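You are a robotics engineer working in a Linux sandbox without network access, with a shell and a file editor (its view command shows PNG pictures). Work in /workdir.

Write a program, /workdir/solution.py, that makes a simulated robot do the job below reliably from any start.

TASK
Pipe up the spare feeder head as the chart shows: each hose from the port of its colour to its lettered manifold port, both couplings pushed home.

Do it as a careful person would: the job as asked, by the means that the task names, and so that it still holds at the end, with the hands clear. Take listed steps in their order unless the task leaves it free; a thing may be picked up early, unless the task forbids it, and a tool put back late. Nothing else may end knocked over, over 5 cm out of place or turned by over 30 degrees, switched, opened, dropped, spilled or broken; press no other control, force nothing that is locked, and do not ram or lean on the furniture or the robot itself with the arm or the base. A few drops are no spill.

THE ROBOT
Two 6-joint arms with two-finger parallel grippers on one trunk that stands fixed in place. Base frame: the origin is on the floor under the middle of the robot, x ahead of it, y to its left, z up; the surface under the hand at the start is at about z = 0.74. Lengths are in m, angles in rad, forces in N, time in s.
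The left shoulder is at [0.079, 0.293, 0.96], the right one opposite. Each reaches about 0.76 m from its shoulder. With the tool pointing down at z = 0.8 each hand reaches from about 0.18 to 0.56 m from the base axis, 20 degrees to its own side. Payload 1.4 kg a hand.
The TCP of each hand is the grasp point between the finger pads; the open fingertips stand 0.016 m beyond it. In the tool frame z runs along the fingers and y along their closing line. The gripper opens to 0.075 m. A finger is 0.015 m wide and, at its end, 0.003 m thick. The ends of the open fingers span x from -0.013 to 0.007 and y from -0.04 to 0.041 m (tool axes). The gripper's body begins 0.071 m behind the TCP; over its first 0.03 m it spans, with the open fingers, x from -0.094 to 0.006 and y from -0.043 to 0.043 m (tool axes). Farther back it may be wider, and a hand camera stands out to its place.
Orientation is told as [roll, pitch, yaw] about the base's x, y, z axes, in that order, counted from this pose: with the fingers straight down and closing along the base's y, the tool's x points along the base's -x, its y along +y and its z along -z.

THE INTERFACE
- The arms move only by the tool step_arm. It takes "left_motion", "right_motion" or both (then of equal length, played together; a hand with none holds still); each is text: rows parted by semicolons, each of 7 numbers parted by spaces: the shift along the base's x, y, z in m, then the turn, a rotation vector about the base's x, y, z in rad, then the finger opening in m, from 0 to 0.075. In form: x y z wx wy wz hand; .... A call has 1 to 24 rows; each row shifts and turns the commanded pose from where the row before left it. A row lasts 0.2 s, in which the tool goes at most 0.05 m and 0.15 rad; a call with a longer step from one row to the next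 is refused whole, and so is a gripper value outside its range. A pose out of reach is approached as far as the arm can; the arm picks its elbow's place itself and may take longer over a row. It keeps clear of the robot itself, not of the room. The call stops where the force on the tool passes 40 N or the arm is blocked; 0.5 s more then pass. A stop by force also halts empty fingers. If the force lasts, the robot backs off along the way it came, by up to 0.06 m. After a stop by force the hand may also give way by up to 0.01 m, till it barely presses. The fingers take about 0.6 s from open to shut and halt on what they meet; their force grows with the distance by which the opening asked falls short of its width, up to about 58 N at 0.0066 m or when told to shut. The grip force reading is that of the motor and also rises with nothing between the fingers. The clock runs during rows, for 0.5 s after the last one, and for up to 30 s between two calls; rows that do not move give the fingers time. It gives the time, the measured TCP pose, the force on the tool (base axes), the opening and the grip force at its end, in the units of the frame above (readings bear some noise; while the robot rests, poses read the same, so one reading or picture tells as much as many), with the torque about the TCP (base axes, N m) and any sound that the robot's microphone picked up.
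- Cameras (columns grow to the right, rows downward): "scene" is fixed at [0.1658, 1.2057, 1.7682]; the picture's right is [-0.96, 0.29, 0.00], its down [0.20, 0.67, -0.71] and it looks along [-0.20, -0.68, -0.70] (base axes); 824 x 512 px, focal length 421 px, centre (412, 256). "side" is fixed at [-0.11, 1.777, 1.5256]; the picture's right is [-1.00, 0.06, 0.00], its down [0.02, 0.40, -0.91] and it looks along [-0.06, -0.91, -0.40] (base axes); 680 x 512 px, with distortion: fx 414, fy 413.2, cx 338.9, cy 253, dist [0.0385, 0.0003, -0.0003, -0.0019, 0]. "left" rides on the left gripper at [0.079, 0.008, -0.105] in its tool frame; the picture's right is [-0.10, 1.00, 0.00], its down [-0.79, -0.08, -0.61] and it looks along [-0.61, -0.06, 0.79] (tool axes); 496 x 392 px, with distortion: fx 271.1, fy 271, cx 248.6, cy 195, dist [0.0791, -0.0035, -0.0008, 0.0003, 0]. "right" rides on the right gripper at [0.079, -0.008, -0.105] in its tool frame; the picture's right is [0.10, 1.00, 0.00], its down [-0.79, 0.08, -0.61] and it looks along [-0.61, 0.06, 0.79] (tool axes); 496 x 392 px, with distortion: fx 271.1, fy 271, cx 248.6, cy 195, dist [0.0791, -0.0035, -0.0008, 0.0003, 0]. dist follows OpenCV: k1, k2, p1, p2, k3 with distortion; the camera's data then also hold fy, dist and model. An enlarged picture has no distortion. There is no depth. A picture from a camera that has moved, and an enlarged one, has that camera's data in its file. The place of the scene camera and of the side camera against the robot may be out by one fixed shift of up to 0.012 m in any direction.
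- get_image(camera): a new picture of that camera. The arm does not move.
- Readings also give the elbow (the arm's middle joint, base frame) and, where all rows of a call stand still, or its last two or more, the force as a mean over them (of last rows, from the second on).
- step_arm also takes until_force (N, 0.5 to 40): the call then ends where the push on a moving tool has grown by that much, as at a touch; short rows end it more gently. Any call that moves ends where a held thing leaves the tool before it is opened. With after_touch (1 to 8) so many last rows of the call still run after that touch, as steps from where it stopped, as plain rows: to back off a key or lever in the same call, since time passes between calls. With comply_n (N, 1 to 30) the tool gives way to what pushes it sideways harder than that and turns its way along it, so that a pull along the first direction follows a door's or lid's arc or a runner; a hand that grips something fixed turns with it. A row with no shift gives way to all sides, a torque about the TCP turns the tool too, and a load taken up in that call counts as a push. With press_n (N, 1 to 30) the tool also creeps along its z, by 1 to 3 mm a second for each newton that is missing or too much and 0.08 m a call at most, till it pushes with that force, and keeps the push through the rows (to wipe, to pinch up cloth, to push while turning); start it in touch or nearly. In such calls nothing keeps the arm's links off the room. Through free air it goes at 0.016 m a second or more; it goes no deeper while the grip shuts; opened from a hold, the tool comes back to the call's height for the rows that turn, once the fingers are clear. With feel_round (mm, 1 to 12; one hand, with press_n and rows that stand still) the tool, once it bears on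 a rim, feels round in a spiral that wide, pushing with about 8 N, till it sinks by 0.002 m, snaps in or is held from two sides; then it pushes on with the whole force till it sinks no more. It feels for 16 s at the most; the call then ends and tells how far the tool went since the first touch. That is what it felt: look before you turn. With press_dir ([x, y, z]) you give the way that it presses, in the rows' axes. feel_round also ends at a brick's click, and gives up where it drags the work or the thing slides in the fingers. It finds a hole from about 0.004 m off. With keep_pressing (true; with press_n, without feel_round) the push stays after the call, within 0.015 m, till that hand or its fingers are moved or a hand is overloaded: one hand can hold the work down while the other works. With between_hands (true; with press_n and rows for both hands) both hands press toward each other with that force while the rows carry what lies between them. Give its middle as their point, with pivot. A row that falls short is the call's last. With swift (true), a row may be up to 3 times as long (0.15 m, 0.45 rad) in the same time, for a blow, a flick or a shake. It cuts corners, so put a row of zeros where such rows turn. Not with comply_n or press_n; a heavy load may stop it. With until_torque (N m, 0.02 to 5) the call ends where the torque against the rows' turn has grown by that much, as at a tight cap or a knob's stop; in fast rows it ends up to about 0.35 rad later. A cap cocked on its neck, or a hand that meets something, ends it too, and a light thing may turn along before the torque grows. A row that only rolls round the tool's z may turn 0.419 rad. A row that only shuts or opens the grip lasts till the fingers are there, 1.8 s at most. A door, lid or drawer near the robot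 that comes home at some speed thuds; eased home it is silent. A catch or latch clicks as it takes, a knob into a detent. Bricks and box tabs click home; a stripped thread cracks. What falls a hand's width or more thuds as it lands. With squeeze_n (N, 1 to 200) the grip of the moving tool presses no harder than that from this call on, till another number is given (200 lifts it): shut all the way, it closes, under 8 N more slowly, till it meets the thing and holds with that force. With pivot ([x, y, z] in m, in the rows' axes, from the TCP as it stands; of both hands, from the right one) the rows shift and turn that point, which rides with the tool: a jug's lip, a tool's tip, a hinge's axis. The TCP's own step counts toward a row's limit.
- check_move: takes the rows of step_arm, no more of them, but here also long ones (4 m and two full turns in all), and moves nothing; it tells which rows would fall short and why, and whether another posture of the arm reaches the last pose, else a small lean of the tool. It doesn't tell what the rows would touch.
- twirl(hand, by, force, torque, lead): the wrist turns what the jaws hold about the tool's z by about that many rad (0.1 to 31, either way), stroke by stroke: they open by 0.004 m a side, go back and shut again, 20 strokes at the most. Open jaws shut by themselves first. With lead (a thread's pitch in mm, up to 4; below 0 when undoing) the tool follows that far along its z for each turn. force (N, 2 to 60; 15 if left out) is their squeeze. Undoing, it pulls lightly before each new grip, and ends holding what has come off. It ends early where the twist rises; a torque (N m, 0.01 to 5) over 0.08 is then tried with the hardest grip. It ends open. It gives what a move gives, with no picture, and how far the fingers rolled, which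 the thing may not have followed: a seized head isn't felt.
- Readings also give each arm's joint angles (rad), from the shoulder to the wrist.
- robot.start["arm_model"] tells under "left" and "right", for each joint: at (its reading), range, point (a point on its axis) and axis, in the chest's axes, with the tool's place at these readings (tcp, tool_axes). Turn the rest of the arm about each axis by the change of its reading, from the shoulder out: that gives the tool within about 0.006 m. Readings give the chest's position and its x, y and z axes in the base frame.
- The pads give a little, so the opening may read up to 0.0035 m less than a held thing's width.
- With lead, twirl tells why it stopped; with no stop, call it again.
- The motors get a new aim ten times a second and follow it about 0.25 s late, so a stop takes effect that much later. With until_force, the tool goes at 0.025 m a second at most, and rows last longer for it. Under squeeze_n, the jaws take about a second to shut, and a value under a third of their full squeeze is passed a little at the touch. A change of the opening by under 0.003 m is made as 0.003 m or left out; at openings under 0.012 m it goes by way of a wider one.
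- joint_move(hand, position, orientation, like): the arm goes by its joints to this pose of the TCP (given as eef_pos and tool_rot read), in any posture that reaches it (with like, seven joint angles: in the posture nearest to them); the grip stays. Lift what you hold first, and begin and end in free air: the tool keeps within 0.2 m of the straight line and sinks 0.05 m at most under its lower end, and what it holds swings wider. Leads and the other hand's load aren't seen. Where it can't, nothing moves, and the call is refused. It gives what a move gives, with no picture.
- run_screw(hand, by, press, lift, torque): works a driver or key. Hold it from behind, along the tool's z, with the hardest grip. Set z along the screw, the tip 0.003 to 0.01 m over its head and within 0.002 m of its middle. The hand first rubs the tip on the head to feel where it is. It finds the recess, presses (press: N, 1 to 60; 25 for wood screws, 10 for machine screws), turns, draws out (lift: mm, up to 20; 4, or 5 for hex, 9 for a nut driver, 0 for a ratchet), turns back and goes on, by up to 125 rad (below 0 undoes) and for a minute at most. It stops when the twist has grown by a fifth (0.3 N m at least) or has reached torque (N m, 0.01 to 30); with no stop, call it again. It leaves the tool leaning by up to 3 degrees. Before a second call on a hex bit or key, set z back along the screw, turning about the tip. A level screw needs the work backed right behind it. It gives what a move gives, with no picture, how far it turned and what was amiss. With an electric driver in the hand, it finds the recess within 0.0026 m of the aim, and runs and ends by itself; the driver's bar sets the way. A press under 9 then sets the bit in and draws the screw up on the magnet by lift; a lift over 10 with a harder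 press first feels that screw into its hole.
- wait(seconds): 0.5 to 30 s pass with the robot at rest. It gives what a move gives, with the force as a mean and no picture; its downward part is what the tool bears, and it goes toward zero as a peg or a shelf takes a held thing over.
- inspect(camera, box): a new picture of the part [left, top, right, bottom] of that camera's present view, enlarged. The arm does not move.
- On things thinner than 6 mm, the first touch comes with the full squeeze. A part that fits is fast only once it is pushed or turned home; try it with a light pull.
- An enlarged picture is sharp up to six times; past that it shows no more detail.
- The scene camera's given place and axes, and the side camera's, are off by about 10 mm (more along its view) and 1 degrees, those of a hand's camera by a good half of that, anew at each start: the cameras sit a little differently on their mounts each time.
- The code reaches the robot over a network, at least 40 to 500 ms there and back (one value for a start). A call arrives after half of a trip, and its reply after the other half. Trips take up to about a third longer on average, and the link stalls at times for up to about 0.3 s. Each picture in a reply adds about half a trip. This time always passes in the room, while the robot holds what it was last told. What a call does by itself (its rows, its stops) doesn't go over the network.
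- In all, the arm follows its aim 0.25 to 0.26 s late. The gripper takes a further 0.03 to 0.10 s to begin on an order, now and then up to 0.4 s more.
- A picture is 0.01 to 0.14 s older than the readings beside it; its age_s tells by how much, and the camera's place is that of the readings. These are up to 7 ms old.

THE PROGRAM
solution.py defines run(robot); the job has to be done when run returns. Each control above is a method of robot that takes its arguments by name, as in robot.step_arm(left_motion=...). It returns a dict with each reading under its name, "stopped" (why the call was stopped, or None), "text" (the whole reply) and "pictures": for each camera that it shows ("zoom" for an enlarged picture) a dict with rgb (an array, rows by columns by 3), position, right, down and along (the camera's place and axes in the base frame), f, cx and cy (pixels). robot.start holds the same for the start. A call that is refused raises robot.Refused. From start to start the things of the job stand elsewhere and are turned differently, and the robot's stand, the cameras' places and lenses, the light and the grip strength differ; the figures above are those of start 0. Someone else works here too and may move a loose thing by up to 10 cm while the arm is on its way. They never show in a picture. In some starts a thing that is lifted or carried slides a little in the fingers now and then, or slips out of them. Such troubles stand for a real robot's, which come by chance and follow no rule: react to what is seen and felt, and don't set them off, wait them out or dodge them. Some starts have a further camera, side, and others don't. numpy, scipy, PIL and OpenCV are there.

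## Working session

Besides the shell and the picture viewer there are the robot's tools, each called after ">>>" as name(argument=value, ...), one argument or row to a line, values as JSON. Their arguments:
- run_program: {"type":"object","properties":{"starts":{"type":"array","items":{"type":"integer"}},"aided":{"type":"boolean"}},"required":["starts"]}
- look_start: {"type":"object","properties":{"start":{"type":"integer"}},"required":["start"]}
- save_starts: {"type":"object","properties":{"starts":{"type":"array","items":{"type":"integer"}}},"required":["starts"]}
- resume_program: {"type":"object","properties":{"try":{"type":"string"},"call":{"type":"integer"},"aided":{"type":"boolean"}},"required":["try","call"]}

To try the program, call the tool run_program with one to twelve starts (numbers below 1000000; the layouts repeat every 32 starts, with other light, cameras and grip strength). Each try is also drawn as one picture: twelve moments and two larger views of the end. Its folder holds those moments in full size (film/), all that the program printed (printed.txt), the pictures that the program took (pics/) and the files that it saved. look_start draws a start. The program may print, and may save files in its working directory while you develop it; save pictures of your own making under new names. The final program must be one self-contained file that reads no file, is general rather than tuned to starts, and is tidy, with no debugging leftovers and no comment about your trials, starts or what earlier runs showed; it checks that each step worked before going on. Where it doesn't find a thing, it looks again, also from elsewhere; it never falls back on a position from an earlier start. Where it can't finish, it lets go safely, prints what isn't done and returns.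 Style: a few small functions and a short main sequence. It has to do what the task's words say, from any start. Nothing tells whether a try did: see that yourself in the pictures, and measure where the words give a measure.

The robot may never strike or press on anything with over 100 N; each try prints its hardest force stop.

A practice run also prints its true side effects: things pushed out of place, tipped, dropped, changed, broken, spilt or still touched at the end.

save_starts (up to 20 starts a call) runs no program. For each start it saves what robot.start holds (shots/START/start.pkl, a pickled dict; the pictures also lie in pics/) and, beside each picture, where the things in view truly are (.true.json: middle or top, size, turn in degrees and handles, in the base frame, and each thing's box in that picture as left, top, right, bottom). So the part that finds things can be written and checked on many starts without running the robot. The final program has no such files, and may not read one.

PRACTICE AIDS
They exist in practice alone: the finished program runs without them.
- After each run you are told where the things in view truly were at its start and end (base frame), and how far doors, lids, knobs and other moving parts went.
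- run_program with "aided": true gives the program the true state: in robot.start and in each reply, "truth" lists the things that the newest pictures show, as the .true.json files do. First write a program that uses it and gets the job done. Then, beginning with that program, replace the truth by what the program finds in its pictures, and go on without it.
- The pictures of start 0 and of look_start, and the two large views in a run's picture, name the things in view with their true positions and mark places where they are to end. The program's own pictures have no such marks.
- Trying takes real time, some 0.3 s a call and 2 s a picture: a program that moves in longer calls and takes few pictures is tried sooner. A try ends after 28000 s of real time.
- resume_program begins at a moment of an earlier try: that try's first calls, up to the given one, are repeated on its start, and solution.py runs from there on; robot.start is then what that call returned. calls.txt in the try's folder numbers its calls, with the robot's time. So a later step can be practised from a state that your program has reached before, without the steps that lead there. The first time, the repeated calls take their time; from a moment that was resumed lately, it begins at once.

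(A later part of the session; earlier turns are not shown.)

```bash
cd /workdir && wc -l src/*.py && cat src/p1_core.py
```

```text
   54 src/dev.py
  262 src/p1_core.py
  273 src/p2_head.py
   79 src/p3_fit.py
  152 src/p4_see.py
  125 src/p5_grasp.py
  343 src/p6_job.py
 1288 total
"""Pipe up the feeder head: five hoses, each from its coloured port to its lettered port."""
from collections import namedtuple
from copy import copy

import cv2
import numpy as np
from scipy.ndimage import gaussian_filter1d, map_coordinates
from scipy.optimize import least_squares
from scipy.spatial.transform import Rotation

BENCH = 0.74
AHEAD, LEFT, UP = np.eye(3)
FINGERS_DOWN = np.diag([-1.0, 1.0, -1.0])


class Failure(Exception):
    """The job can't go on."""


# ---------------------------------------------------------------- geometry (of single poses or arrays of them)

def turn(vector):
    vector = np.asarray(vector, float)
    return Rotation.from_rotvec(vector.reshape(-1, 3)).as_matrix().reshape(*vector.shape, 3)


def about(axis, degrees):
    return turn(np.radians(degrees)[..., None] * axis)


def unit(vector):
    return vector / np.linalg.norm(vector, axis=-1, keepdims=True)


def frame(point=np.zeros(3), axes=np.eye(3)):
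    pose = np.zeros(np.broadcast_shapes(np.shape(point)[:-1], axes.shape[:-2]) + (4, 4))
    pose[..., :3, :3], pose[..., :3, 3], pose[..., 3, 3] = axes, point, 1
    return pose


def place(pose, points):
    points = np.asarray(points)
    return points @ np.swapaxes(pose[..., :3, :3], -1, -2) + (pose[..., None, :3, 3] if pose.ndim > 2 else pose[:3, 3])


def seen_from(pose, points):
    return place(np.linalg.inv(pose), points)


def nudge(six):
    """The pose for a shift and a rotation vector."""
    return frame(six[:3], turn(six[3:6]))


def change(start, end):
    """The shift and the rotation vector, in base axes, from one pose to another."""
    spin = end[..., :3, :3] @ np.swapaxes(start[..., :3, :3], -1, -2)
    vector = Rotation.from_matrix(spin.reshape(-1, 3, 3)).as_rotvec().reshape(spin.shape[:-1])
    return np.concatenate([end[..., :3, 3] - start[..., :3, 3], vector], axis=-1)


def rows_for(six, pace):
    count = int(max(np.linalg.norm(six[:3]) / pace, np.linalg.norm(six[3:]) / 0.14)) + 1
    return [six / count] * count


def shifted(pose, by):
    return frame(by) @ pose


def heading(vector):
    return np.degrees(np.arctan2(vector[..., 1], vector[..., 0]))


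def hand_axes(yaw, tilt):
    """Fingers down, leant forward by tilt, then turned about the vertical by yaw (degrees)."""
    return about(UP, yaw) @ about(-LEFT, tilt) @ FINGERS_DOWN


def combinations(*values):
    """Every combination of these values, one in each row."""
    return np.reshape(np.meshgrid(*values, indexing="ij"), (len(values), -1)).T


def grid(us, vs):
    """Points (u, v, 0), with u along the rows and v along the columns."""
    return combinations(us, vs, [0]).reshape(len(us), len(vs), 3)


# ---------------------------------------------------------------- arms and cameras

WIDE = 0.075
CAMERA = np.array([0.079, 0, -0.105])
SAFE_HEIGHT = 0.89


class Arm:
    """One arm. Poses are true ones: the calibrated joint offsets are applied to the readings."""
    JOINTS = [0, 1, 3, 4, 5, 6]

    def __init__(self, robot, side):
        self.robot, self.side, self.sign = robot, side, 1 if side == "left" else -1
        model, chest = robot.start["arm_model"][side], np.array(robot.start["chest position"])
        self.rest, limits, points, axes = (
            np.array(model[key])[self.JOINTS] for key in ("at", "range", "point", "axis"))
        self.points, self.axes = points + chest, unit(axes)
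        self.low, self.high = np.maximum(limits[:, 0] + 0.06, [-9, -9, 0.5, -9, -9, -9]), limits[:, 1] - 0.06
        self.tool = frame(chest + model["tcp"], Rotation.from_matrix(np.transpose(model["tool_axes"])).as_matrix())
        self.offsets, self.mount, self.play_angle = np.zeros(6), np.zeros(6), 0.0
        self.grip, self.tint, self.shot = WIDE, None, None
        self.take(robot.start)

    def take(self, reply):
        self.reply = reply
        self.joints = np.array(reply[self.side + "_joint angles"])[self.JOINTS]
        self.read = frame(reply[self.side + "_eef_pos"],
                          Rotation.from_euler("xyz", reply[self.side + "_tool_rot"]).as_matrix() @ FINGERS_DOWN)
        self.width = reply[self.side + "_width"]
        self.force = np.array(reply[self.side + "_force"])

    def chain(self, joints):
        """The tool's pose, and a point on each joint's axis with that axis."""
        spins = turn(self.axes * (joints - self.rest)[..., None])
        links = frame(self.points - (spins @ self.points[..., None])[..., 0], spins)
        for i in range(1, 6):
            links[..., i, :, :] = links[..., i - 1, :, :] @ links[..., i, :, :]
        points, axes = ((links[..., :3, :3] @ rest[..., None])[..., 0] for rest in (self.points, self.axes))
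        return links[..., 5, :, :] @ self.tool, points + links[..., :3, 3], axes

    def correction(self, joints):
        """What takes a pose as read at these joint angles to the true one."""
        read, points, axes = self.chain(joints)
        weight = np.cross(place(read, [-0.035, 0, -0.13]) - points[4], -UP) @ axes[4]
        slack = np.eye(6)[4] * self.play_angle * np.tanh(weight / 0.004)
        return self.chain(joints + self.offsets + slack)[0] @ np.linalg.inv(read)

    @property
    def pose(self):
        return self.correction(self.joints) @ self.read

    def solve(self, poses, lever=0.2):
        """The joint readings that come nearest to these poses, and whether they reach them."""
        joints = np.zeros(poses.shape[:-2] + (6,)) + [0, 0.6, 1.5, 0.8, 1.57, 0]
        joints[..., 0] = np.radians(heading(poses[..., :3, 3] - self.points[0])) * self.axes[0, 2]
        weights = np.repeat([1, lever], 3)
        for _ in range(25):
            now, points, axes = self.chain(joints + self.offsets)
            miss = change(now, poses) * weights
            slopes = np.concatenate([np.cross(axes, now[..., None, :3, 3] - points), axes], axis=-1) * weights
            pull = (slopes @ miss[..., None])[..., 0]
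            free = np.where(pull > 0, joints < self.high, joints > self.low)[..., None]
            normal = slopes * free @ np.swapaxes(slopes * free, -1, -2) + 3e-4 * np.eye(6)
            step = np.linalg.solve(normal, pull[..., None] * free)[..., 0]
            step /= np.maximum(1, np.abs(step).max(axis=-1, keepdims=True) / 0.5)
            joints = np.clip(joints + step, self.low, self.high)
        return joints, np.linalg.norm(miss, axis=-1) < 0.0005

    def reaches(self, poses):
        return self.solve(poses)[1]

    def nearest(self, pose):
        """This pose, or the nearest that the arm can take."""
        return self.chain(self.solve(pose, lever=0.05)[0] + self.offsets)[0]

    def play(self, rows, **options):
        """Run rows of a shift and a turn each. False if they were stopped."""
        for first in range(0, len(rows), 24):
            text = ";".join(" ".join("%.5f" % v for v in (*row, self.grip)) for row in rows[first:first + 24])
            self.take(self.robot.step_arm(**{self.side + "_motion": text}, **options))
            if self.reply["stopped"]:
                return False
        return True

    def move(self, *poses, pace=0.045):
        """Go through these poses in straight lines, at pace metres a row, and ease into the last."""
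        rows, last = [], self.read
        for pose, joints in zip(poses, self.solve(np.array(poses))[0]):
            goal = np.linalg.inv(self.correction(joints)) @ pose
            rows += rows_for(change(last, goal), pace)
            last = goal
        return self.play(rows[:-1] + [rows[-1] * part for part in (0.55, 0.27, 0.12, 0.06, 0)])

    def route(self, *stops):
        """Poses that lead the joints evenly through these stops, or as near to them as they can come."""
        path = np.vstack([self.joints, self.solve(np.array(stops), lever=0.05)[0]])
        legs = [np.linspace(a, b, int(np.abs(b - a).max() / 0.27) + 2)[1:] for a, b in zip(path, path[1:])]
        return list(self.chain(np.vstack(legs) + self.offsets)[0])

    def travel(self, pose, *then):
        """Go to this pose by way of the free air over the bench, then through the others."""
        ends = [shifted(end, UP * max(0, SAFE_HEIGHT - end[2, 3])) for end in (self.pose, pose)]
        near = np.linalg.norm(change(*ends)[:2]) < 0.04 and np.linalg.norm(change(*ends)[3:]) < 0.35
        return self.move(*self.route(*([] if near else ends), pose), *then)

    def set_grip(self, width, **options):
        self.grip = width
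        self.play([np.zeros(6)] * 2, **options)

    def park(self):
        home = frame([0.22, 0.48 * self.sign, 1.0], hand_axes(40 * self.sign, 6))
        if np.linalg.norm(change(self.pose, home)[:3]) > 0.03:
            self.travel(home)

    def look(self, box=None):
        if box is not None:
            return Shot(self, self.robot.inspect(camera=self.side, box=box)["pictures"]["zoom"])
        self.shot = Shot(self, self.robot.get_image(camera=self.side)["pictures"][self.side])
        return self.shot

    def zoom(self, point, half):
        """An enlarged picture round this point, half pixels to each side."""
        spot = self.shot.pixels(place(self.shot.tool, seen_from(self.pose, point)))
        half = np.array([half, 0.8 * half])
        spot = np.clip(spot, half, self.shot.rgb.shape[1::-1] - half)
        return self.look([int(v) for v in (*spot - half, *spot + half)])


class Shot:
    """A picture of a hand camera."""

    def __init__(self, arm, picture):
        self.arm, self.joints, self.tool_read, self.width = arm, arm.joints, arm.read, arm.width
        self.rgb = picture["rgb"].astype(np.float32)
        self.focal = np.array([picture["f"], picture.get("fy", picture["f"])])
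        self.centre = np.array([picture["cx"], picture["cy"]])
        self.dist = np.array(picture.get("dist", np.zeros(5)), float)
        axes = np.transpose([picture["right"], picture["down"], picture["along"]])
        self.read = frame(picture["position"], Rotation.from_matrix(axes).as_matrix())
        self.update()

    def update(self):
        correction = self.arm.correction(self.joints)
        self.pose, self.tool = correction @ self.read @ nudge(self.arm.mount), correction @ self.tool_read
        self.eye = self.pose[:3, 3]

    def pixels(self, points, pose=None):
        local = seen_from(self.pose if pose is None else pose, points)
        depth = np.maximum(local[..., 2], 1e-3)
        x, y = local[..., 0] / depth, local[..., 1] / depth
        k1, k2, p1, p2, k3 = self.dist
        r2 = np.minimum(x * x + y * y, 4)
        gain = 1 + r2 * (k1 + r2 * (k2 + r2 * k3))
        return np.stack([x * gain + 2 * p1 * x * y + p2 * (r2 + 2 * x * x),
                         y * gain + 2 * p2 * x * y + p1 * (r2 + 2 * y * y)], -1) * self.focal + self.centre

    def on_level(self, pixels, height):
        """Where the rays of these pixels meet a level plane."""
        flat = (np.reshape(pixels, (-1, 1, 2)) - self.centre) / self.focal
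        flat = cv2.undistortPoints(flat, np.eye(3), self.dist).reshape(-1, 2)
        rays = np.c_[flat, np.ones(len(flat))] @ self.pose[:3, :3].T
        return self.eye + rays * (height - self.eye[2]) / rays[:, 2:]

    def sample(self, points, image=None):
        """The image's values where a grid of points shows; zero outside it."""
        return cv2.remap(self.rgb if image is None else image, np.float32(self.pixels(points)), None, cv2.INTER_LINEAR)


def view_of(target, distance, yaw, tilt, roll=0):
    """A pose from which the target shows in the open part of the picture, clear of the fingers."""
    axes = hand_axes(yaw, tilt) @ about(UP, roll)
    return frame(target - axes @ (np.array([-0.33, 0, 0.94]) * distance + CAMERA), axes)
```

```bash
cd /workdir && cat src/p5_grasp.py src/p6_job.py
```

```text
# ---------------------------------------------------------------- choosing where and how to take hold

# A place to take hold of: its pose, with x toward the coupling's tip; how far behind the shoulder it is; and, in its
# own frame, the U that the hose springs into when left to itself, with x toward its open end.
Site = namedtuple("Site", "pose behind loop")
Grasp = namedtuple("Grasp", "cost arm site tool plugs")
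GRIP_BEHIND, PLUG_TILT, NEAR_END = 0.0245, 30, 0.08
LEG, BEND_RADIUS = 0.204, 0.03


def site_at(pose, behind, side, open_end=0.0):
    """A site from which the hose curls to this side (1 is left); open_end is the U's heading from there."""
    loop = frame(LEFT * side * BEND_RADIUS, about(UP, open_end)) @ frame(AHEAD * (min(behind, LEG) - 0.114))
    return Site(pose, behind, loop)


def sites_of(end, bulk):
    """Sites on an end's coupling and along its hose; bulk holds the points where the hose's colour shows."""
    behind = seen_from(end.coupling, bulk)
    side = np.sign(behind[(abs(behind[:, 0] + 0.12) < 0.15) & (abs(behind[:, 1]) < 0.2), 1].sum())
    sites = [site_at(end.coupling @ frame(-AHEAD * GRIP_BEHIND), GRIP_BEHIND, side)]
    for i in range(3, min(len(end.hose) - 2, 43), 3):
        yaw, behind = heading(end.hose[i - 2] - end.hose[i + 2]), BODY + FERRULE + 0.006 * i
        sites.append(site_at(frame(end.hose[i], about(UP, yaw)), behind, side, (heading(end.coupling[:, 0]) - yaw) * (behind > LEG)))
    return sites


def radius_and_opening(site):
    return (HALF_WIDTH, 0.034) if site.behind < BODY else (HOSE_RADIUS, 0.024)


def tool_on(radius, yaw=0, tilt=PLUG_TILT, lean=0):
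    """The tool's pose in a site's frame, with the lowest corner of the shut fingertips on the bench."""
    depth = (radius - (radius + 0.003) * abs(np.sin(np.radians(lean)))) / np.cos(np.radians(lean))
    return (frame(axes=about(AHEAD, lean)) @ frame(-np.multiply.outer(depth, UP), hand_axes(yaw, tilt))
            @ frame([-0.0065, 0, -0.015]))


HOLD = frame(-AHEAD * GRIP_BEHIND) @ tool_on(HALF_WIDTH)


def hand_points(width):
    """Points on the fingers, the gripper's body and the camera, in tool axes."""
    tips, roots = np.split(finger_corners(width), 2, axis=1)
    return np.vstack([np.linspace(tips, roots, 8).reshape(-1, 3),
                      combinations(np.linspace(-0.094, 0.006, 5), np.linspace(-0.06, 0.06, 6), [-0.06, -0.1]),
                      CAMERA + combinations(*[[-0.025, 0, 0.025]] * 3)])


def clearance(bench, tools, width):
    """How far the hand stays from the head and from tall things, at each of these poses."""
    points = place(tools, hand_points(width))
    local = place(np.linalg.inv(bench.head), points)
    gaps = [np.maximum(low - local, local - high).max(axis=-1) for low, high in bench.boxes]
    gaps.append(np.where(bench.at(bench.tall, points) > 0.5, points[..., 2] - BENCH - 0.085, 1))
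    gaps.append(np.where(hand_points(width)[:, 2] < -0.05, points[..., 2] - BENCH - 0.012, 1))
    return np.min(gaps, axis=(0, -1))


def clutter_beside(bench, site):
    """How much lies where the fingers come down on both sides of a site; a hose across it counts about 1."""
    radius, width = radius_and_opening(site)
    sides = np.outer([-1, 1], np.linspace(radius + 0.005, width / 2 + 0.004, 4)).ravel()
    beside = combinations(np.arange(-0.008, 5 * radius, 0.003), sides, [0])
    return min(bench.at(bench.clutter, place(site.pose, beside)).sum() / 20, 1.5)


def best_grasp(bench, arms, sites, anchored, failed):
    """The best way to take hold at one of these sites; best of all is one with which the left arm can plug."""
    yaw, tilt, lean = combinations([0, 180], [0, 15, PLUG_TILT, 38], [-24, -12, 0, 12, 24]).T
    grasps = []
    for site in sites:
        radius, width = radius_and_opening(site)
        tools = site.pose @ tool_on(radius, yaw, tilt, lean)
        room = clearance(bench, tools, width)
        costs = (1.2 * clutter_beside(bench, site) + (lean / 24) ** 2 * 0.003 / radius + 0.002 * abs(tilt - 20)
                 + 0.3 * (yaw > 0) * (site.behind < LEG) + np.clip(1 - room / 0.012, 0, 1) * 0.6
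                 + 0.2 * (NEAR_END < site.behind < LEG + 0.02)
                 + 0.8 * sum(np.linalg.norm(site.pose[:3, 3] - spot) < 0.025 for spot in failed))
        fit_to_plug = (site.behind < BODY and (anchored or site.loop[1, 3] > 0)) & (yaw == 0) & (tilt == PLUG_TILT) & (abs(lean) < 20)
        for arm in arms:
            plugs = fit_to_plug & (arm.side == "left")
            grasps += [Grasp(costs[i] + 1.0 * (not plugs[i]) + 1.5 * (arm.side == "right"), arm, site, tools[i], plugs[i])
                       for i in np.flatnonzero((room > 0.002) & arm.reaches(shifted(tools, UP * -0.008)))]
    return min(grasps, key=lambda grasp: grasp.cost, default=None)


def best_spot(bench, grasp, plugger):
    """Where to lay the held hose's U: clear, on the arm's side of the head, and handy for the plugging arm."""
    arm, loop = grasp.arm, grasp.site.pose @ grasp.site.loop
    x, y, yaw = combinations(np.arange(0.36, 0.52, 0.025), np.arange(0.31, 0.52, 0.025), np.arange(-90, 91, 15)).T
    loops = frame(np.c_[x, place(bench.head, LEFT * PORT_Y.mean())[1] + arm.sign * y, np.full_like(x, loop[2, 3])], about(UP, yaw))
    tools = loops @ np.linalg.inv(loop) @ grasp.tool
    covered = place(loops, combinations(np.arange(-0.135, 0.16, 0.005), np.arange(-0.06, 0.061, 0.005), [0]))
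    handle = loops @ (frame([0.114, -BEND_RADIUS, 0]) if arm is plugger else frame(-AHEAD * 0.12))
    costs = (bench.at(bench.clutter + 0.3 * ~bench.known + bench.tall, covered).mean(axis=1) * 6 + 0.5 * y + 0.003 * abs(yaw)
             + 3 * np.maximum(np.linalg.norm((handle[:, :3, 3] - plugger.points[0])[:, :2], axis=1) - 0.48, 0)
             + 0.5 * (clearance(bench, handle @ HOLD, 0.034) < 0.015) * (arm is plugger)
             + 2 * (covered[..., 0].min(axis=1) < 0.24) + 3 * ~arm.reaches(tools) + 3 * (clearance(bench, tools, 0.034) < 0.01))
    dbg('spot', [v[costs.argmin()].round(2) for v in (x, y, yaw, costs)])
    return loops[costs.argmin()], tools[costs.argmin()]


def landing(head, pairs, plugged, first, second, passed_over):
    """How wide to spread a hose from its first port (0 to 1), and where its other coupling then comes to lie."""
    spreads, side = np.linspace(0, 1, 5), np.sign(PORT_Y[second] - PORT_Y[first])
    ys = PORT_Y[first] + side * (0.10 + 0.08 * spreads)
    legs = [0.9 * PORT_Y[one] + 0.1 * PORT_Y[other] for pair in pairs for one, other in (pair, pair[::-1]) if one in plugged]
    room = np.minimum(abs(np.subtract.outer(ys - side * 0.01, [1.0, *legs])).min(axis=1), 0.05)
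    best = np.argsort(0.01 * abs(spreads - 0.6) - room)[passed_over % 3]
    return spreads[best], head @ frame([-0.06 - 0.05 * spreads[best], ys[best], HALF_WIDTH - PORT_HEIGHT],
                                      about(UP, side * (12 + 24 * spreads[best])))


def aloft(arm, point, height, axes):
    """A pose at this height over a point, with these axes or with the fingers raised as far as that takes."""
    outward = hand_axes(heading(point - arm.points[0]), 0)
    poses = frame([*point[:2], BENCH + height], np.vstack([axes @ about(-LEFT, np.arange(0, 50, 15)),
                                                           outward @ about(-LEFT, np.arange(45, 91, 15))]))
    return poses[np.r_[arm.reaches(poses[:-1]), True].argmax()]


def hanging_length(site):
    return max(0.45 - 0.8 * site.behind, 0.26)

# ---------------------------------------------------------------- pushing a coupling home

STIFFNESS = np.array([300, 300, 300, 14, 14, 14])
FLEX = 0.00027


def give(arm, force, point):
    """The shift and turn of the aim that makes the soft joints press with this force at this point."""
    pose, pivots, axes = arm.chain(arm.joints)
    torques = (np.cross(point - pivots, force) * axes).sum(axis=1)
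    return change(pose, arm.chain(arm.joints + torques / STIFFNESS)[0])


def push_home(arm, port, hold):
    """Push the held coupling, whose tip is at the port or in it, until it snaps in; then ease off."""
    def tip():
        return place(arm.pose @ np.linalg.inv(hold), AHEAD * STEM)

    def go(*aims):
        nonlocal aim
        rows = [row for old, new in zip((aim, *aims), aims) for row in rows_for(new - old, 0.012)]
        aim = aims[-1] if arm.play(rows) else change(start, arm.read)

    inward, start, aim = np.r_[port[:3, 0], 0, 0, 0], arm.read, np.zeros(6)
    first = depth = seen_from(port, tip())[0]
    force, lead, trim, snapped = 0, 0.0, np.zeros(6), False
    for _ in range(22):
        lead = max(lead, depth + 0.002 - first)
        trim[2] += 0.00025 * np.clip(arm.force[2], -4, 4)
        steady, peak = (lead * inward + trim + give(arm, push * inward[:3], tip()) for push in (min(force, 15), force))
        go(*([peak, peak + 0.001 * inward, peak + 0.002 * inward, steady] if force > 15 else [steady]))
        before, depth = depth, seen_from(port, tip())[0] - FLEX * min(force, 15)
        snapped = "snap" in str(arm.reply.get("heard"))
        dbg('push', force, 'tip', (seen_from(port, tip()) * 1000).round(1), 'depth %.1f' % (depth * 1000), arm.force, arm.reply['stopped'], snapped, tru())
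        if snapped or force > 30 or (force > 8 and depth < 0.001) or (force > 11 and depth < 0.003):
            break
        force += (depth - before < 0.0015) * (3 if force < 15 else 4)
    go((depth - first) * inward)
    dbg('eased', arm.force, tru())
    return snapped


def grip(arm, squeeze):
    """Shut the fingers; the width of what they hold."""
    arm.set_grip(0.0, squeeze_n=squeeze)
    return arm.width


def holds(arm):
    return arm.grip == 0 and arm.width > 0.002


def let_go(arm):
    arm.set_grip(max(arm.width + 0.016, 0.024))
    arm.move(shifted(arm.pose, UP * 0.07), pace=0.025)


def pick(grasp):
    """Feel down to the bench and take hold; False if the fingers find nothing or something else."""
    arm, coupling = grasp.arm, grasp.site.behind < BODY
    arm.travel(shifted(grasp.tool, UP * 0.1), shifted(grasp.tool, UP * 0.03))
    arm.move(shifted(grasp.tool, UP * 0.01), pace=0.01)
    arm.play([np.r_[UP * -0.002, 0, 0, 0]] * 10, until_force=5)
    dbg('down', (change(grasp.tool, arm.pose) * [1000, 1000, 1000, 57, 57, 57]).round(1), arm.force, bool(arm.reply['stopped']))
    if (0.013 < grip(arm, 200) < 0.019) if coupling else (0.002 < grip(arm, 25) < 0.009):
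        return True
    dbg('bad width', arm.width)
    let_go(arm)
    return False


def lift_clear(grasp, over, axes):
    """Lift the held hose straight up till all of it hangs free, and carry it over this point."""
    arm, start, height = grasp.arm, grasp.arm.pose, hanging_length(grasp.site) + 0.11
    top = aloft(arm, start[:3, 3], height, start[:3, :3])
    steps = [aloft(arm, start[:3, 3], part * height, start[:3, :3]) for part in (0.3, 0.5, 0.75)]
    return arm.move(shifted(start, UP * 0.04), *arm.route(*steps, top, aloft(arm, over, height, axes)), pace=0.03)


# ---------------------------------------------------------------- the job

class Job:
    """Each hose is lifted clear by the right end of its U and laid out to the left as that end goes to its port."""
    # Places to look at, in the head's frame.
    SURVEY = [(0.14, -0.37), (-0.06, -0.37), (-0.11, -0.16), (-0.11, 0.08), (0.16, 0), (0.14, 0.34), (-0.04, 0.36)]

    def __init__(self, arms):
        self.arms, self.plugger = arms, arms[0]
        self.pairs, self.expected, self.failed, self.restarts = {}, {}, [], 0

    def prepare(self):
        """Calibrate on the head, read the chart and the ports' colours, and look over the bench."""
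        calibration = Calibration(self.arms)
        for arm in self.arms:
            calibration.sight_fingertips(self.use(arm))
            if arm is self.plugger:
                calibration.find_head(arm)
            calibration.sight_ports(arm)
        self.head, self.bench = calibration.head, Bench(calibration.head)
        self.places = place(self.head, [(x, y, -PORT_HEIGHT) for x, y in self.SURVEY])
        for point in self.places:
            self.overlook(point)
        lettered, coloured = read_chart(self.use(self.plugger), self.head), calibration.coloured_ports()
        order = sorted(lettered, key=lambda c: (coloured[c] < lettered[c], -abs(coloured[c] - lettered[c]), lettered[c]))
        self.pairs = {colour: sorted((coloured[colour], lettered[colour]), reverse=True) for colour in order}

    def use(self, arm):
        """Get the other arm out of this one's way."""
        self.arms[arm is self.arms[0]].park()
        return arm

    def port(self, index):
        return self.head @ frame(LEFT * PORT_Y[index])

    def over(self, x, y, height, tilt, yaw=0):
        """A pose over a place given in the head's frame."""
        return self.head @ frame([x, y, height - PORT_HEIGHT], hand_axes(yaw, tilt))

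    def overlook(self, point):
        arm = self.use(self.arms[int(seen_from(self.head, point)[1] < -0.27 and np.linalg.norm((point - self.plugger.points[0])[:2]) > 0.57)])
        yaw = 0.6 * heading(point - arm.points[0])
        poses = np.array([view_of(point, distance, yaw, tilt) for tilt in (0, 8, 16, 24, 32) for distance in (0.36, 0.32, 0.28)])
        arm.grip = min(arm.grip, 0.024)
        arm.travel(poses[arm.reaches(poses).argmax()])
        self.bench.see(arm.look())

    def grasp_in_view(self, colour, anchored):
        bulk = self.bench.POINTS[self.bench.layer(colour) > 0.5]
        sites = [site for end in self.bench.ends(colour) for site in sites_of(end, bulk)]
        if anchored:
            return best_grasp(self.bench, [self.plugger], [site for site in sites if site.behind < NEAR_END], True, self.failed)
        grasp = best_grasp(self.bench, self.arms, sites, False, self.failed)
        if grasp is None or grasp.cost > 2:
            sites += [site for end in self.bench.stretches(colour) for site in sites_of(end, bulk)[1:]]
            grasp = best_grasp(self.bench, self.arms, sites, False, self.failed)
        return grasp

    def find(self, colour, anchored):
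        """The best grasp on what is loose of this hose: looks where it should be, then elsewhere."""
        point = self.expected.pop(colour) if colour in self.expected else self.bench.where(colour)
        others = sorted(self.places, key=lambda other: np.linalg.norm(other - point))
        for point in [point, *others[:2 if anchored else None]]:
            self.overlook(point)
            grasp = self.grasp_in_view(colour, anchored)
            dbg('find', colour, self.bench.shot.arm.side, point, desc(grasp), tru(colour))
            if grasp:
                return grasp
        return None

    def take(self, colour, grasp, anchored):
        """Look at the site from just over it, choose the grasp anew from there, and take hold."""
        arm, site = self.use(grasp.arm), grasp.site
        arm.grip = radius_and_opening(site)[1]
        arm.travel(frame(site.pose[:3, 3], grasp.tool[:3, :3]) @ frame([0, 0, -0.12]))
        self.bench.see(arm.look())
        if site.behind < BODY:
            poses = [end.coupling @ frame(-AHEAD * GRIP_BEHIND) for end in self.bench.ends(colour)]
            poses = [pose for pose in poses if np.linalg.norm(change(pose, site.pose) * [1, 1, 1, 0, 0, 0.03]) < 0.03]
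        else:
            poses = self.bench.hose_near(colour, site.pose)
        grasp = best_grasp(self.bench, [arm], [site._replace(pose=pose) for pose in poses], anchored, [])
        dbg('close', desc(grasp))
        if grasp is None or not pick(grasp):
            self.failed.append(site.pose[:3, 3])
            return None
        dbg('picked', arm.width, tru(colour))
        self.bench.forget(colour)
        return grasp

    def transfer(self, colour, grasp):
        """Lift the held hose clear and lay it down in its U shape beside the head."""
        arm, held = grasp.arm, np.linalg.inv(grasp.site.loop)[:3, 3]
        loop, tool = best_spot(self.bench, grasp, self.plugger)
        far_end = place(loop, [0.11, -2 * held[1], 0])
        laid = (lift_clear(grasp, far_end, tool[:3, :3]) and
                arm.move(*arm.route(aloft(arm, far_end, hanging_length(grasp.site) + 0.03, tool[:3, :3]), shifted(tool, UP * 0.02)),
                         shifted(tool, UP * 0.005), pace=0.025))
        self.set_down(colour, arm, loop[:3, 3] if laid else None)

    def set_down(self, colour, arm, point=None):
        """Let go; after a move that was stopped, first lower what is still held."""
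        if point is None:
            point = arm.pose[:3, 3] * [1, 1, 0] + UP * BENCH
            if holds(arm):
                arm.move(*arm.route(frame(point + UP * 0.11, arm.pose[:3, :3])), pace=0.02)
        dbg('set down', arm.width, str(arm.reply['stopped'])[:100], tru(colour))
        let_go(arm)
        self.expected[colour], self.failed = point, []

    def sight(self, port, hold):
        """From before the port: its pose and the tool's in the coupling's frame, or None for a hold that won't do."""
        arm = self.plugger
        shot = arm.zoom(place(port, -AHEAD * 0.045), 60)
        coupling, fit = fit_edges(shot, shot.tool @ np.linalg.inv(hold), HELD_EDGES, [3, 0.7, 2, 1, 6, 1])
        seen, ring_fit = fit_edges(shot, port, PORT_EDGES, [0, 2, 2, 0, 0, 0])
        hold = np.linalg.inv(coupling) @ shot.tool
        off = change(HOLD, hold)
        dbg('sight', 'fit %.2f ring %.2f' % (fit, ring_fit), 'hold', (off * [1000, 1000, 1000, 57, 57, 57]).round(1), 'port', (change(port, seen)[:3] * 1000).round(1))
        good = fit > 0.52 and abs(off[0]) < 0.009 and off[2] < 0.007 and -0.3 < off[4] < 0.16
        return (seen if ring_fit > 0.6 else port, hold) if good else None

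    def before(self, index, gap):
        return self.port(index) @ frame(-AHEAD * gap) @ HOLD

    def insert(self, index):
        """Line the held coupling up with the port in front of it, push it home and let go."""
        arm, port, hold = self.plugger, self.port(index), HOLD

        def before(gap, rise=0.0):
            return port @ frame([-gap, 0, rise]) @ hold
        for rise in (0.001, 0.0025, -0.0005, 0.001, 0.004, -0.002):
            seen = arm.move(before(0.046), pace=0.008) and arm.width > 0.012 and self.sight(self.port(index), hold)
            if not seen:
                return False
            port, hold = seen
            arm.move(before(STEM + 0.008, rise), pace=0.008)
            arm.move(before(STEM + 0.003, rise), pace=0.003)
            dbg('at', index, (seen_from(port, place(arm.pose @ np.linalg.inv(hold), AHEAD * STEM)) * 1000).round(1), tip_truth(self, index))
            if push_home(arm, port, hold):
                let_go(arm)
                self.bench.plugged.add(index)
                return True
            arm.move(before(0.06), pace=0.008)
        return False

    def landing(self, first, second):
        return landing(self.head, self.pairs.values(), self.bench.plugged - {first}, first, second, self.restarts)

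    def first_end(self, colour):
        """Plug the right end of a loose hose into its right port, or lay the hose where that can be done."""
        grasp = self.find(colour, False)
        if grasp is None:
            raise Failure("the %s hose can't be found or reached" % colour)
        grasp = self.take(colour, grasp, False)
        if grasp is None:
            return
        arm, (first, second) = grasp.arm, self.pairs[colour]
        if grasp.plugs:
            (spread, spot), y = self.landing(first, second), PORT_Y[first]
            top = self.over(0, y + 0.14 + 0.1 * spread, 0.44, 66, 25 * spread)
            stops = [top, self.over(-0.05 - 0.06 * spread, y + 0.08 + 0.12 * spread, 0.28, 50, 25 * spread),
                     self.over(-0.1 - 0.025 * spread, y + 0.02 * spread, 0.07, PLUG_TILT)]
            dbg('spread', spread, spot[:2, 3])
            if (lift_clear(grasp, top[:3, 3], top[:3, :3])
                    and arm.move(*arm.route(*stops), self.before(first, 0.06), pace=0.025) and self.insert(first)):
                self.expected[colour], self.failed = place(spot, -AHEAD * 0.03), []
                return
        if holds(arm):
            self.transfer(colour, grasp)
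        else:
            self.set_down(colour, arm)

    def second_end(self, colour, first, second):
        """Plug in the loose end of a hose, or lay it where that can be done. False if it isn't to be had."""
        grasp, spot = self.find(colour, True), self.landing(first, second)[1]
        if grasp is None:
            return False
        self.expected[colour] = grasp.site.pose[:3, 3]
        arm, grasp = self.plugger, self.take(colour, grasp, True)
        if grasp is None:
            return True

        def carry(goal):
            rise = UP * (0.06 if seen_from(self.head, arm.pose[:3, 3])[0] < -0.03 else 0.13)
            return arm.move(shifted(arm.pose, rise), *arm.route(shifted(goal, UP * 0.03 - AHEAD * 0.015)), goal, pace=0.02)
        if grasp.plugs and carry(self.before(second, 0.06)) and self.insert(second):
            return True
        tool = spot @ frame(-AHEAD * grasp.site.behind) @ np.linalg.inv(grasp.site.pose) @ grasp.tool
        laid = holds(arm) and carry(arm.nearest(shifted(tool, UP * 0.005)))
        self.set_down(colour, arm, spot[:3, 3] if laid else None)
        return True

    def unplug(self, index, gap=0.0):
        """Take hold of a coupling in its port and draw it out."""
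        arm, tool = self.use(self.plugger), self.before(index, gap)
        arm.grip = 0.032
        arm.travel(shifted(tool, UP * 0.07), shifted(tool, UP * 0.02))
        arm.move(tool, pace=0.008)
        self.bench.plugged.discard(index)
        if grip(arm, 200) > 0.002:
            arm.move(self.before(index, 0.06), pace=0.004)
        dbg('unplugged', arm.width, arm.reply.get('heard'), arm.reply['stopped'])
        return holds(arm)

    def start_over(self, colour, first, second):
        """Draw the plugged end out again, and lay the hose down afresh."""
        self.restarts += 1
        site = site_at(frame(UP * (BENCH + HALF_WIDTH)), GRIP_BEHIND, np.sign(PORT_Y[second] - PORT_Y[first]))
        self.bench.forget(colour)
        if self.unplug(first):
            self.transfer(colour, Grasp(0, self.plugger, site, site.pose @ tool_on(HALF_WIDTH), False))
        else:
            self.set_down(colour, self.plugger)

    def connect(self, colour):
        self.failed, self.restarts, tries = [], 0, 0
        for _ in range(16):
            first, second = sorted(self.pairs[colour], key=lambda index: index not in self.bench.plugged)
            if second in self.bench.plugged:
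                return
            if first not in self.bench.plugged:
                self.first_end(colour)
                tries = 0
            elif tries < 4 and self.second_end(colour, first, second):
                tries += 1
            else:
                self.start_over(colour, first, second)

    def gap(self, colour, index):
        """How far a coupling of this colour stands out of this port; None if there is none."""
        port = self.port(index)
        shot = self.plugger.zoom(place(port, -AHEAD * 0.015), 50)
        image = 6 * share(colour, shot.rgb / bench_colour(self.bench.shot))
        coupling, fit = fit_edges(shot, port, outline(shot, port), [4, 2, 0, 0, 0, 0], image)
        gap = -seen_from(port, coupling[:3, 3])[0]
        dbg('gap', colour, index, 'fit %.2f gap %.1f' % (fit, gap * 1000), tip_truth(self, index))
        return gap if fit > 0.5 else None

    def check(self):
        """Look at every port, and push home again a coupling that stands out of it."""
        colours = {index: colour for colour, pair in self.pairs.items() for index in pair}
        gaps = {}
        for group in np.split(np.arange(len(PORT_Y)), [3, 7]):
            self.use(self.plugger).travel(view_of(place(self.head, [-0.015, PORT_Y[group].mean(), 0]), 0.22, 0, 0))
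            gaps.update({index: self.gap(colours[index], index) for index in group})
        self.bench.plugged = {index for index, gap in gaps.items() if gap is not None}
        return len(self.bench.plugged) == len(PORT_Y)


def run(robot):
    arms = [Arm(robot, "left"), Arm(robot, "right")]
    job = Job(arms)
    _LAST['job'] = job
    job.prepare()
    for colour in job.pairs:
        try:
            job.connect(colour)
        except Failure as failure:
            print("Not done:", failure)
    print(len(job.bench.plugged), job.check())
    for arm in arms:
        arm.park()
```

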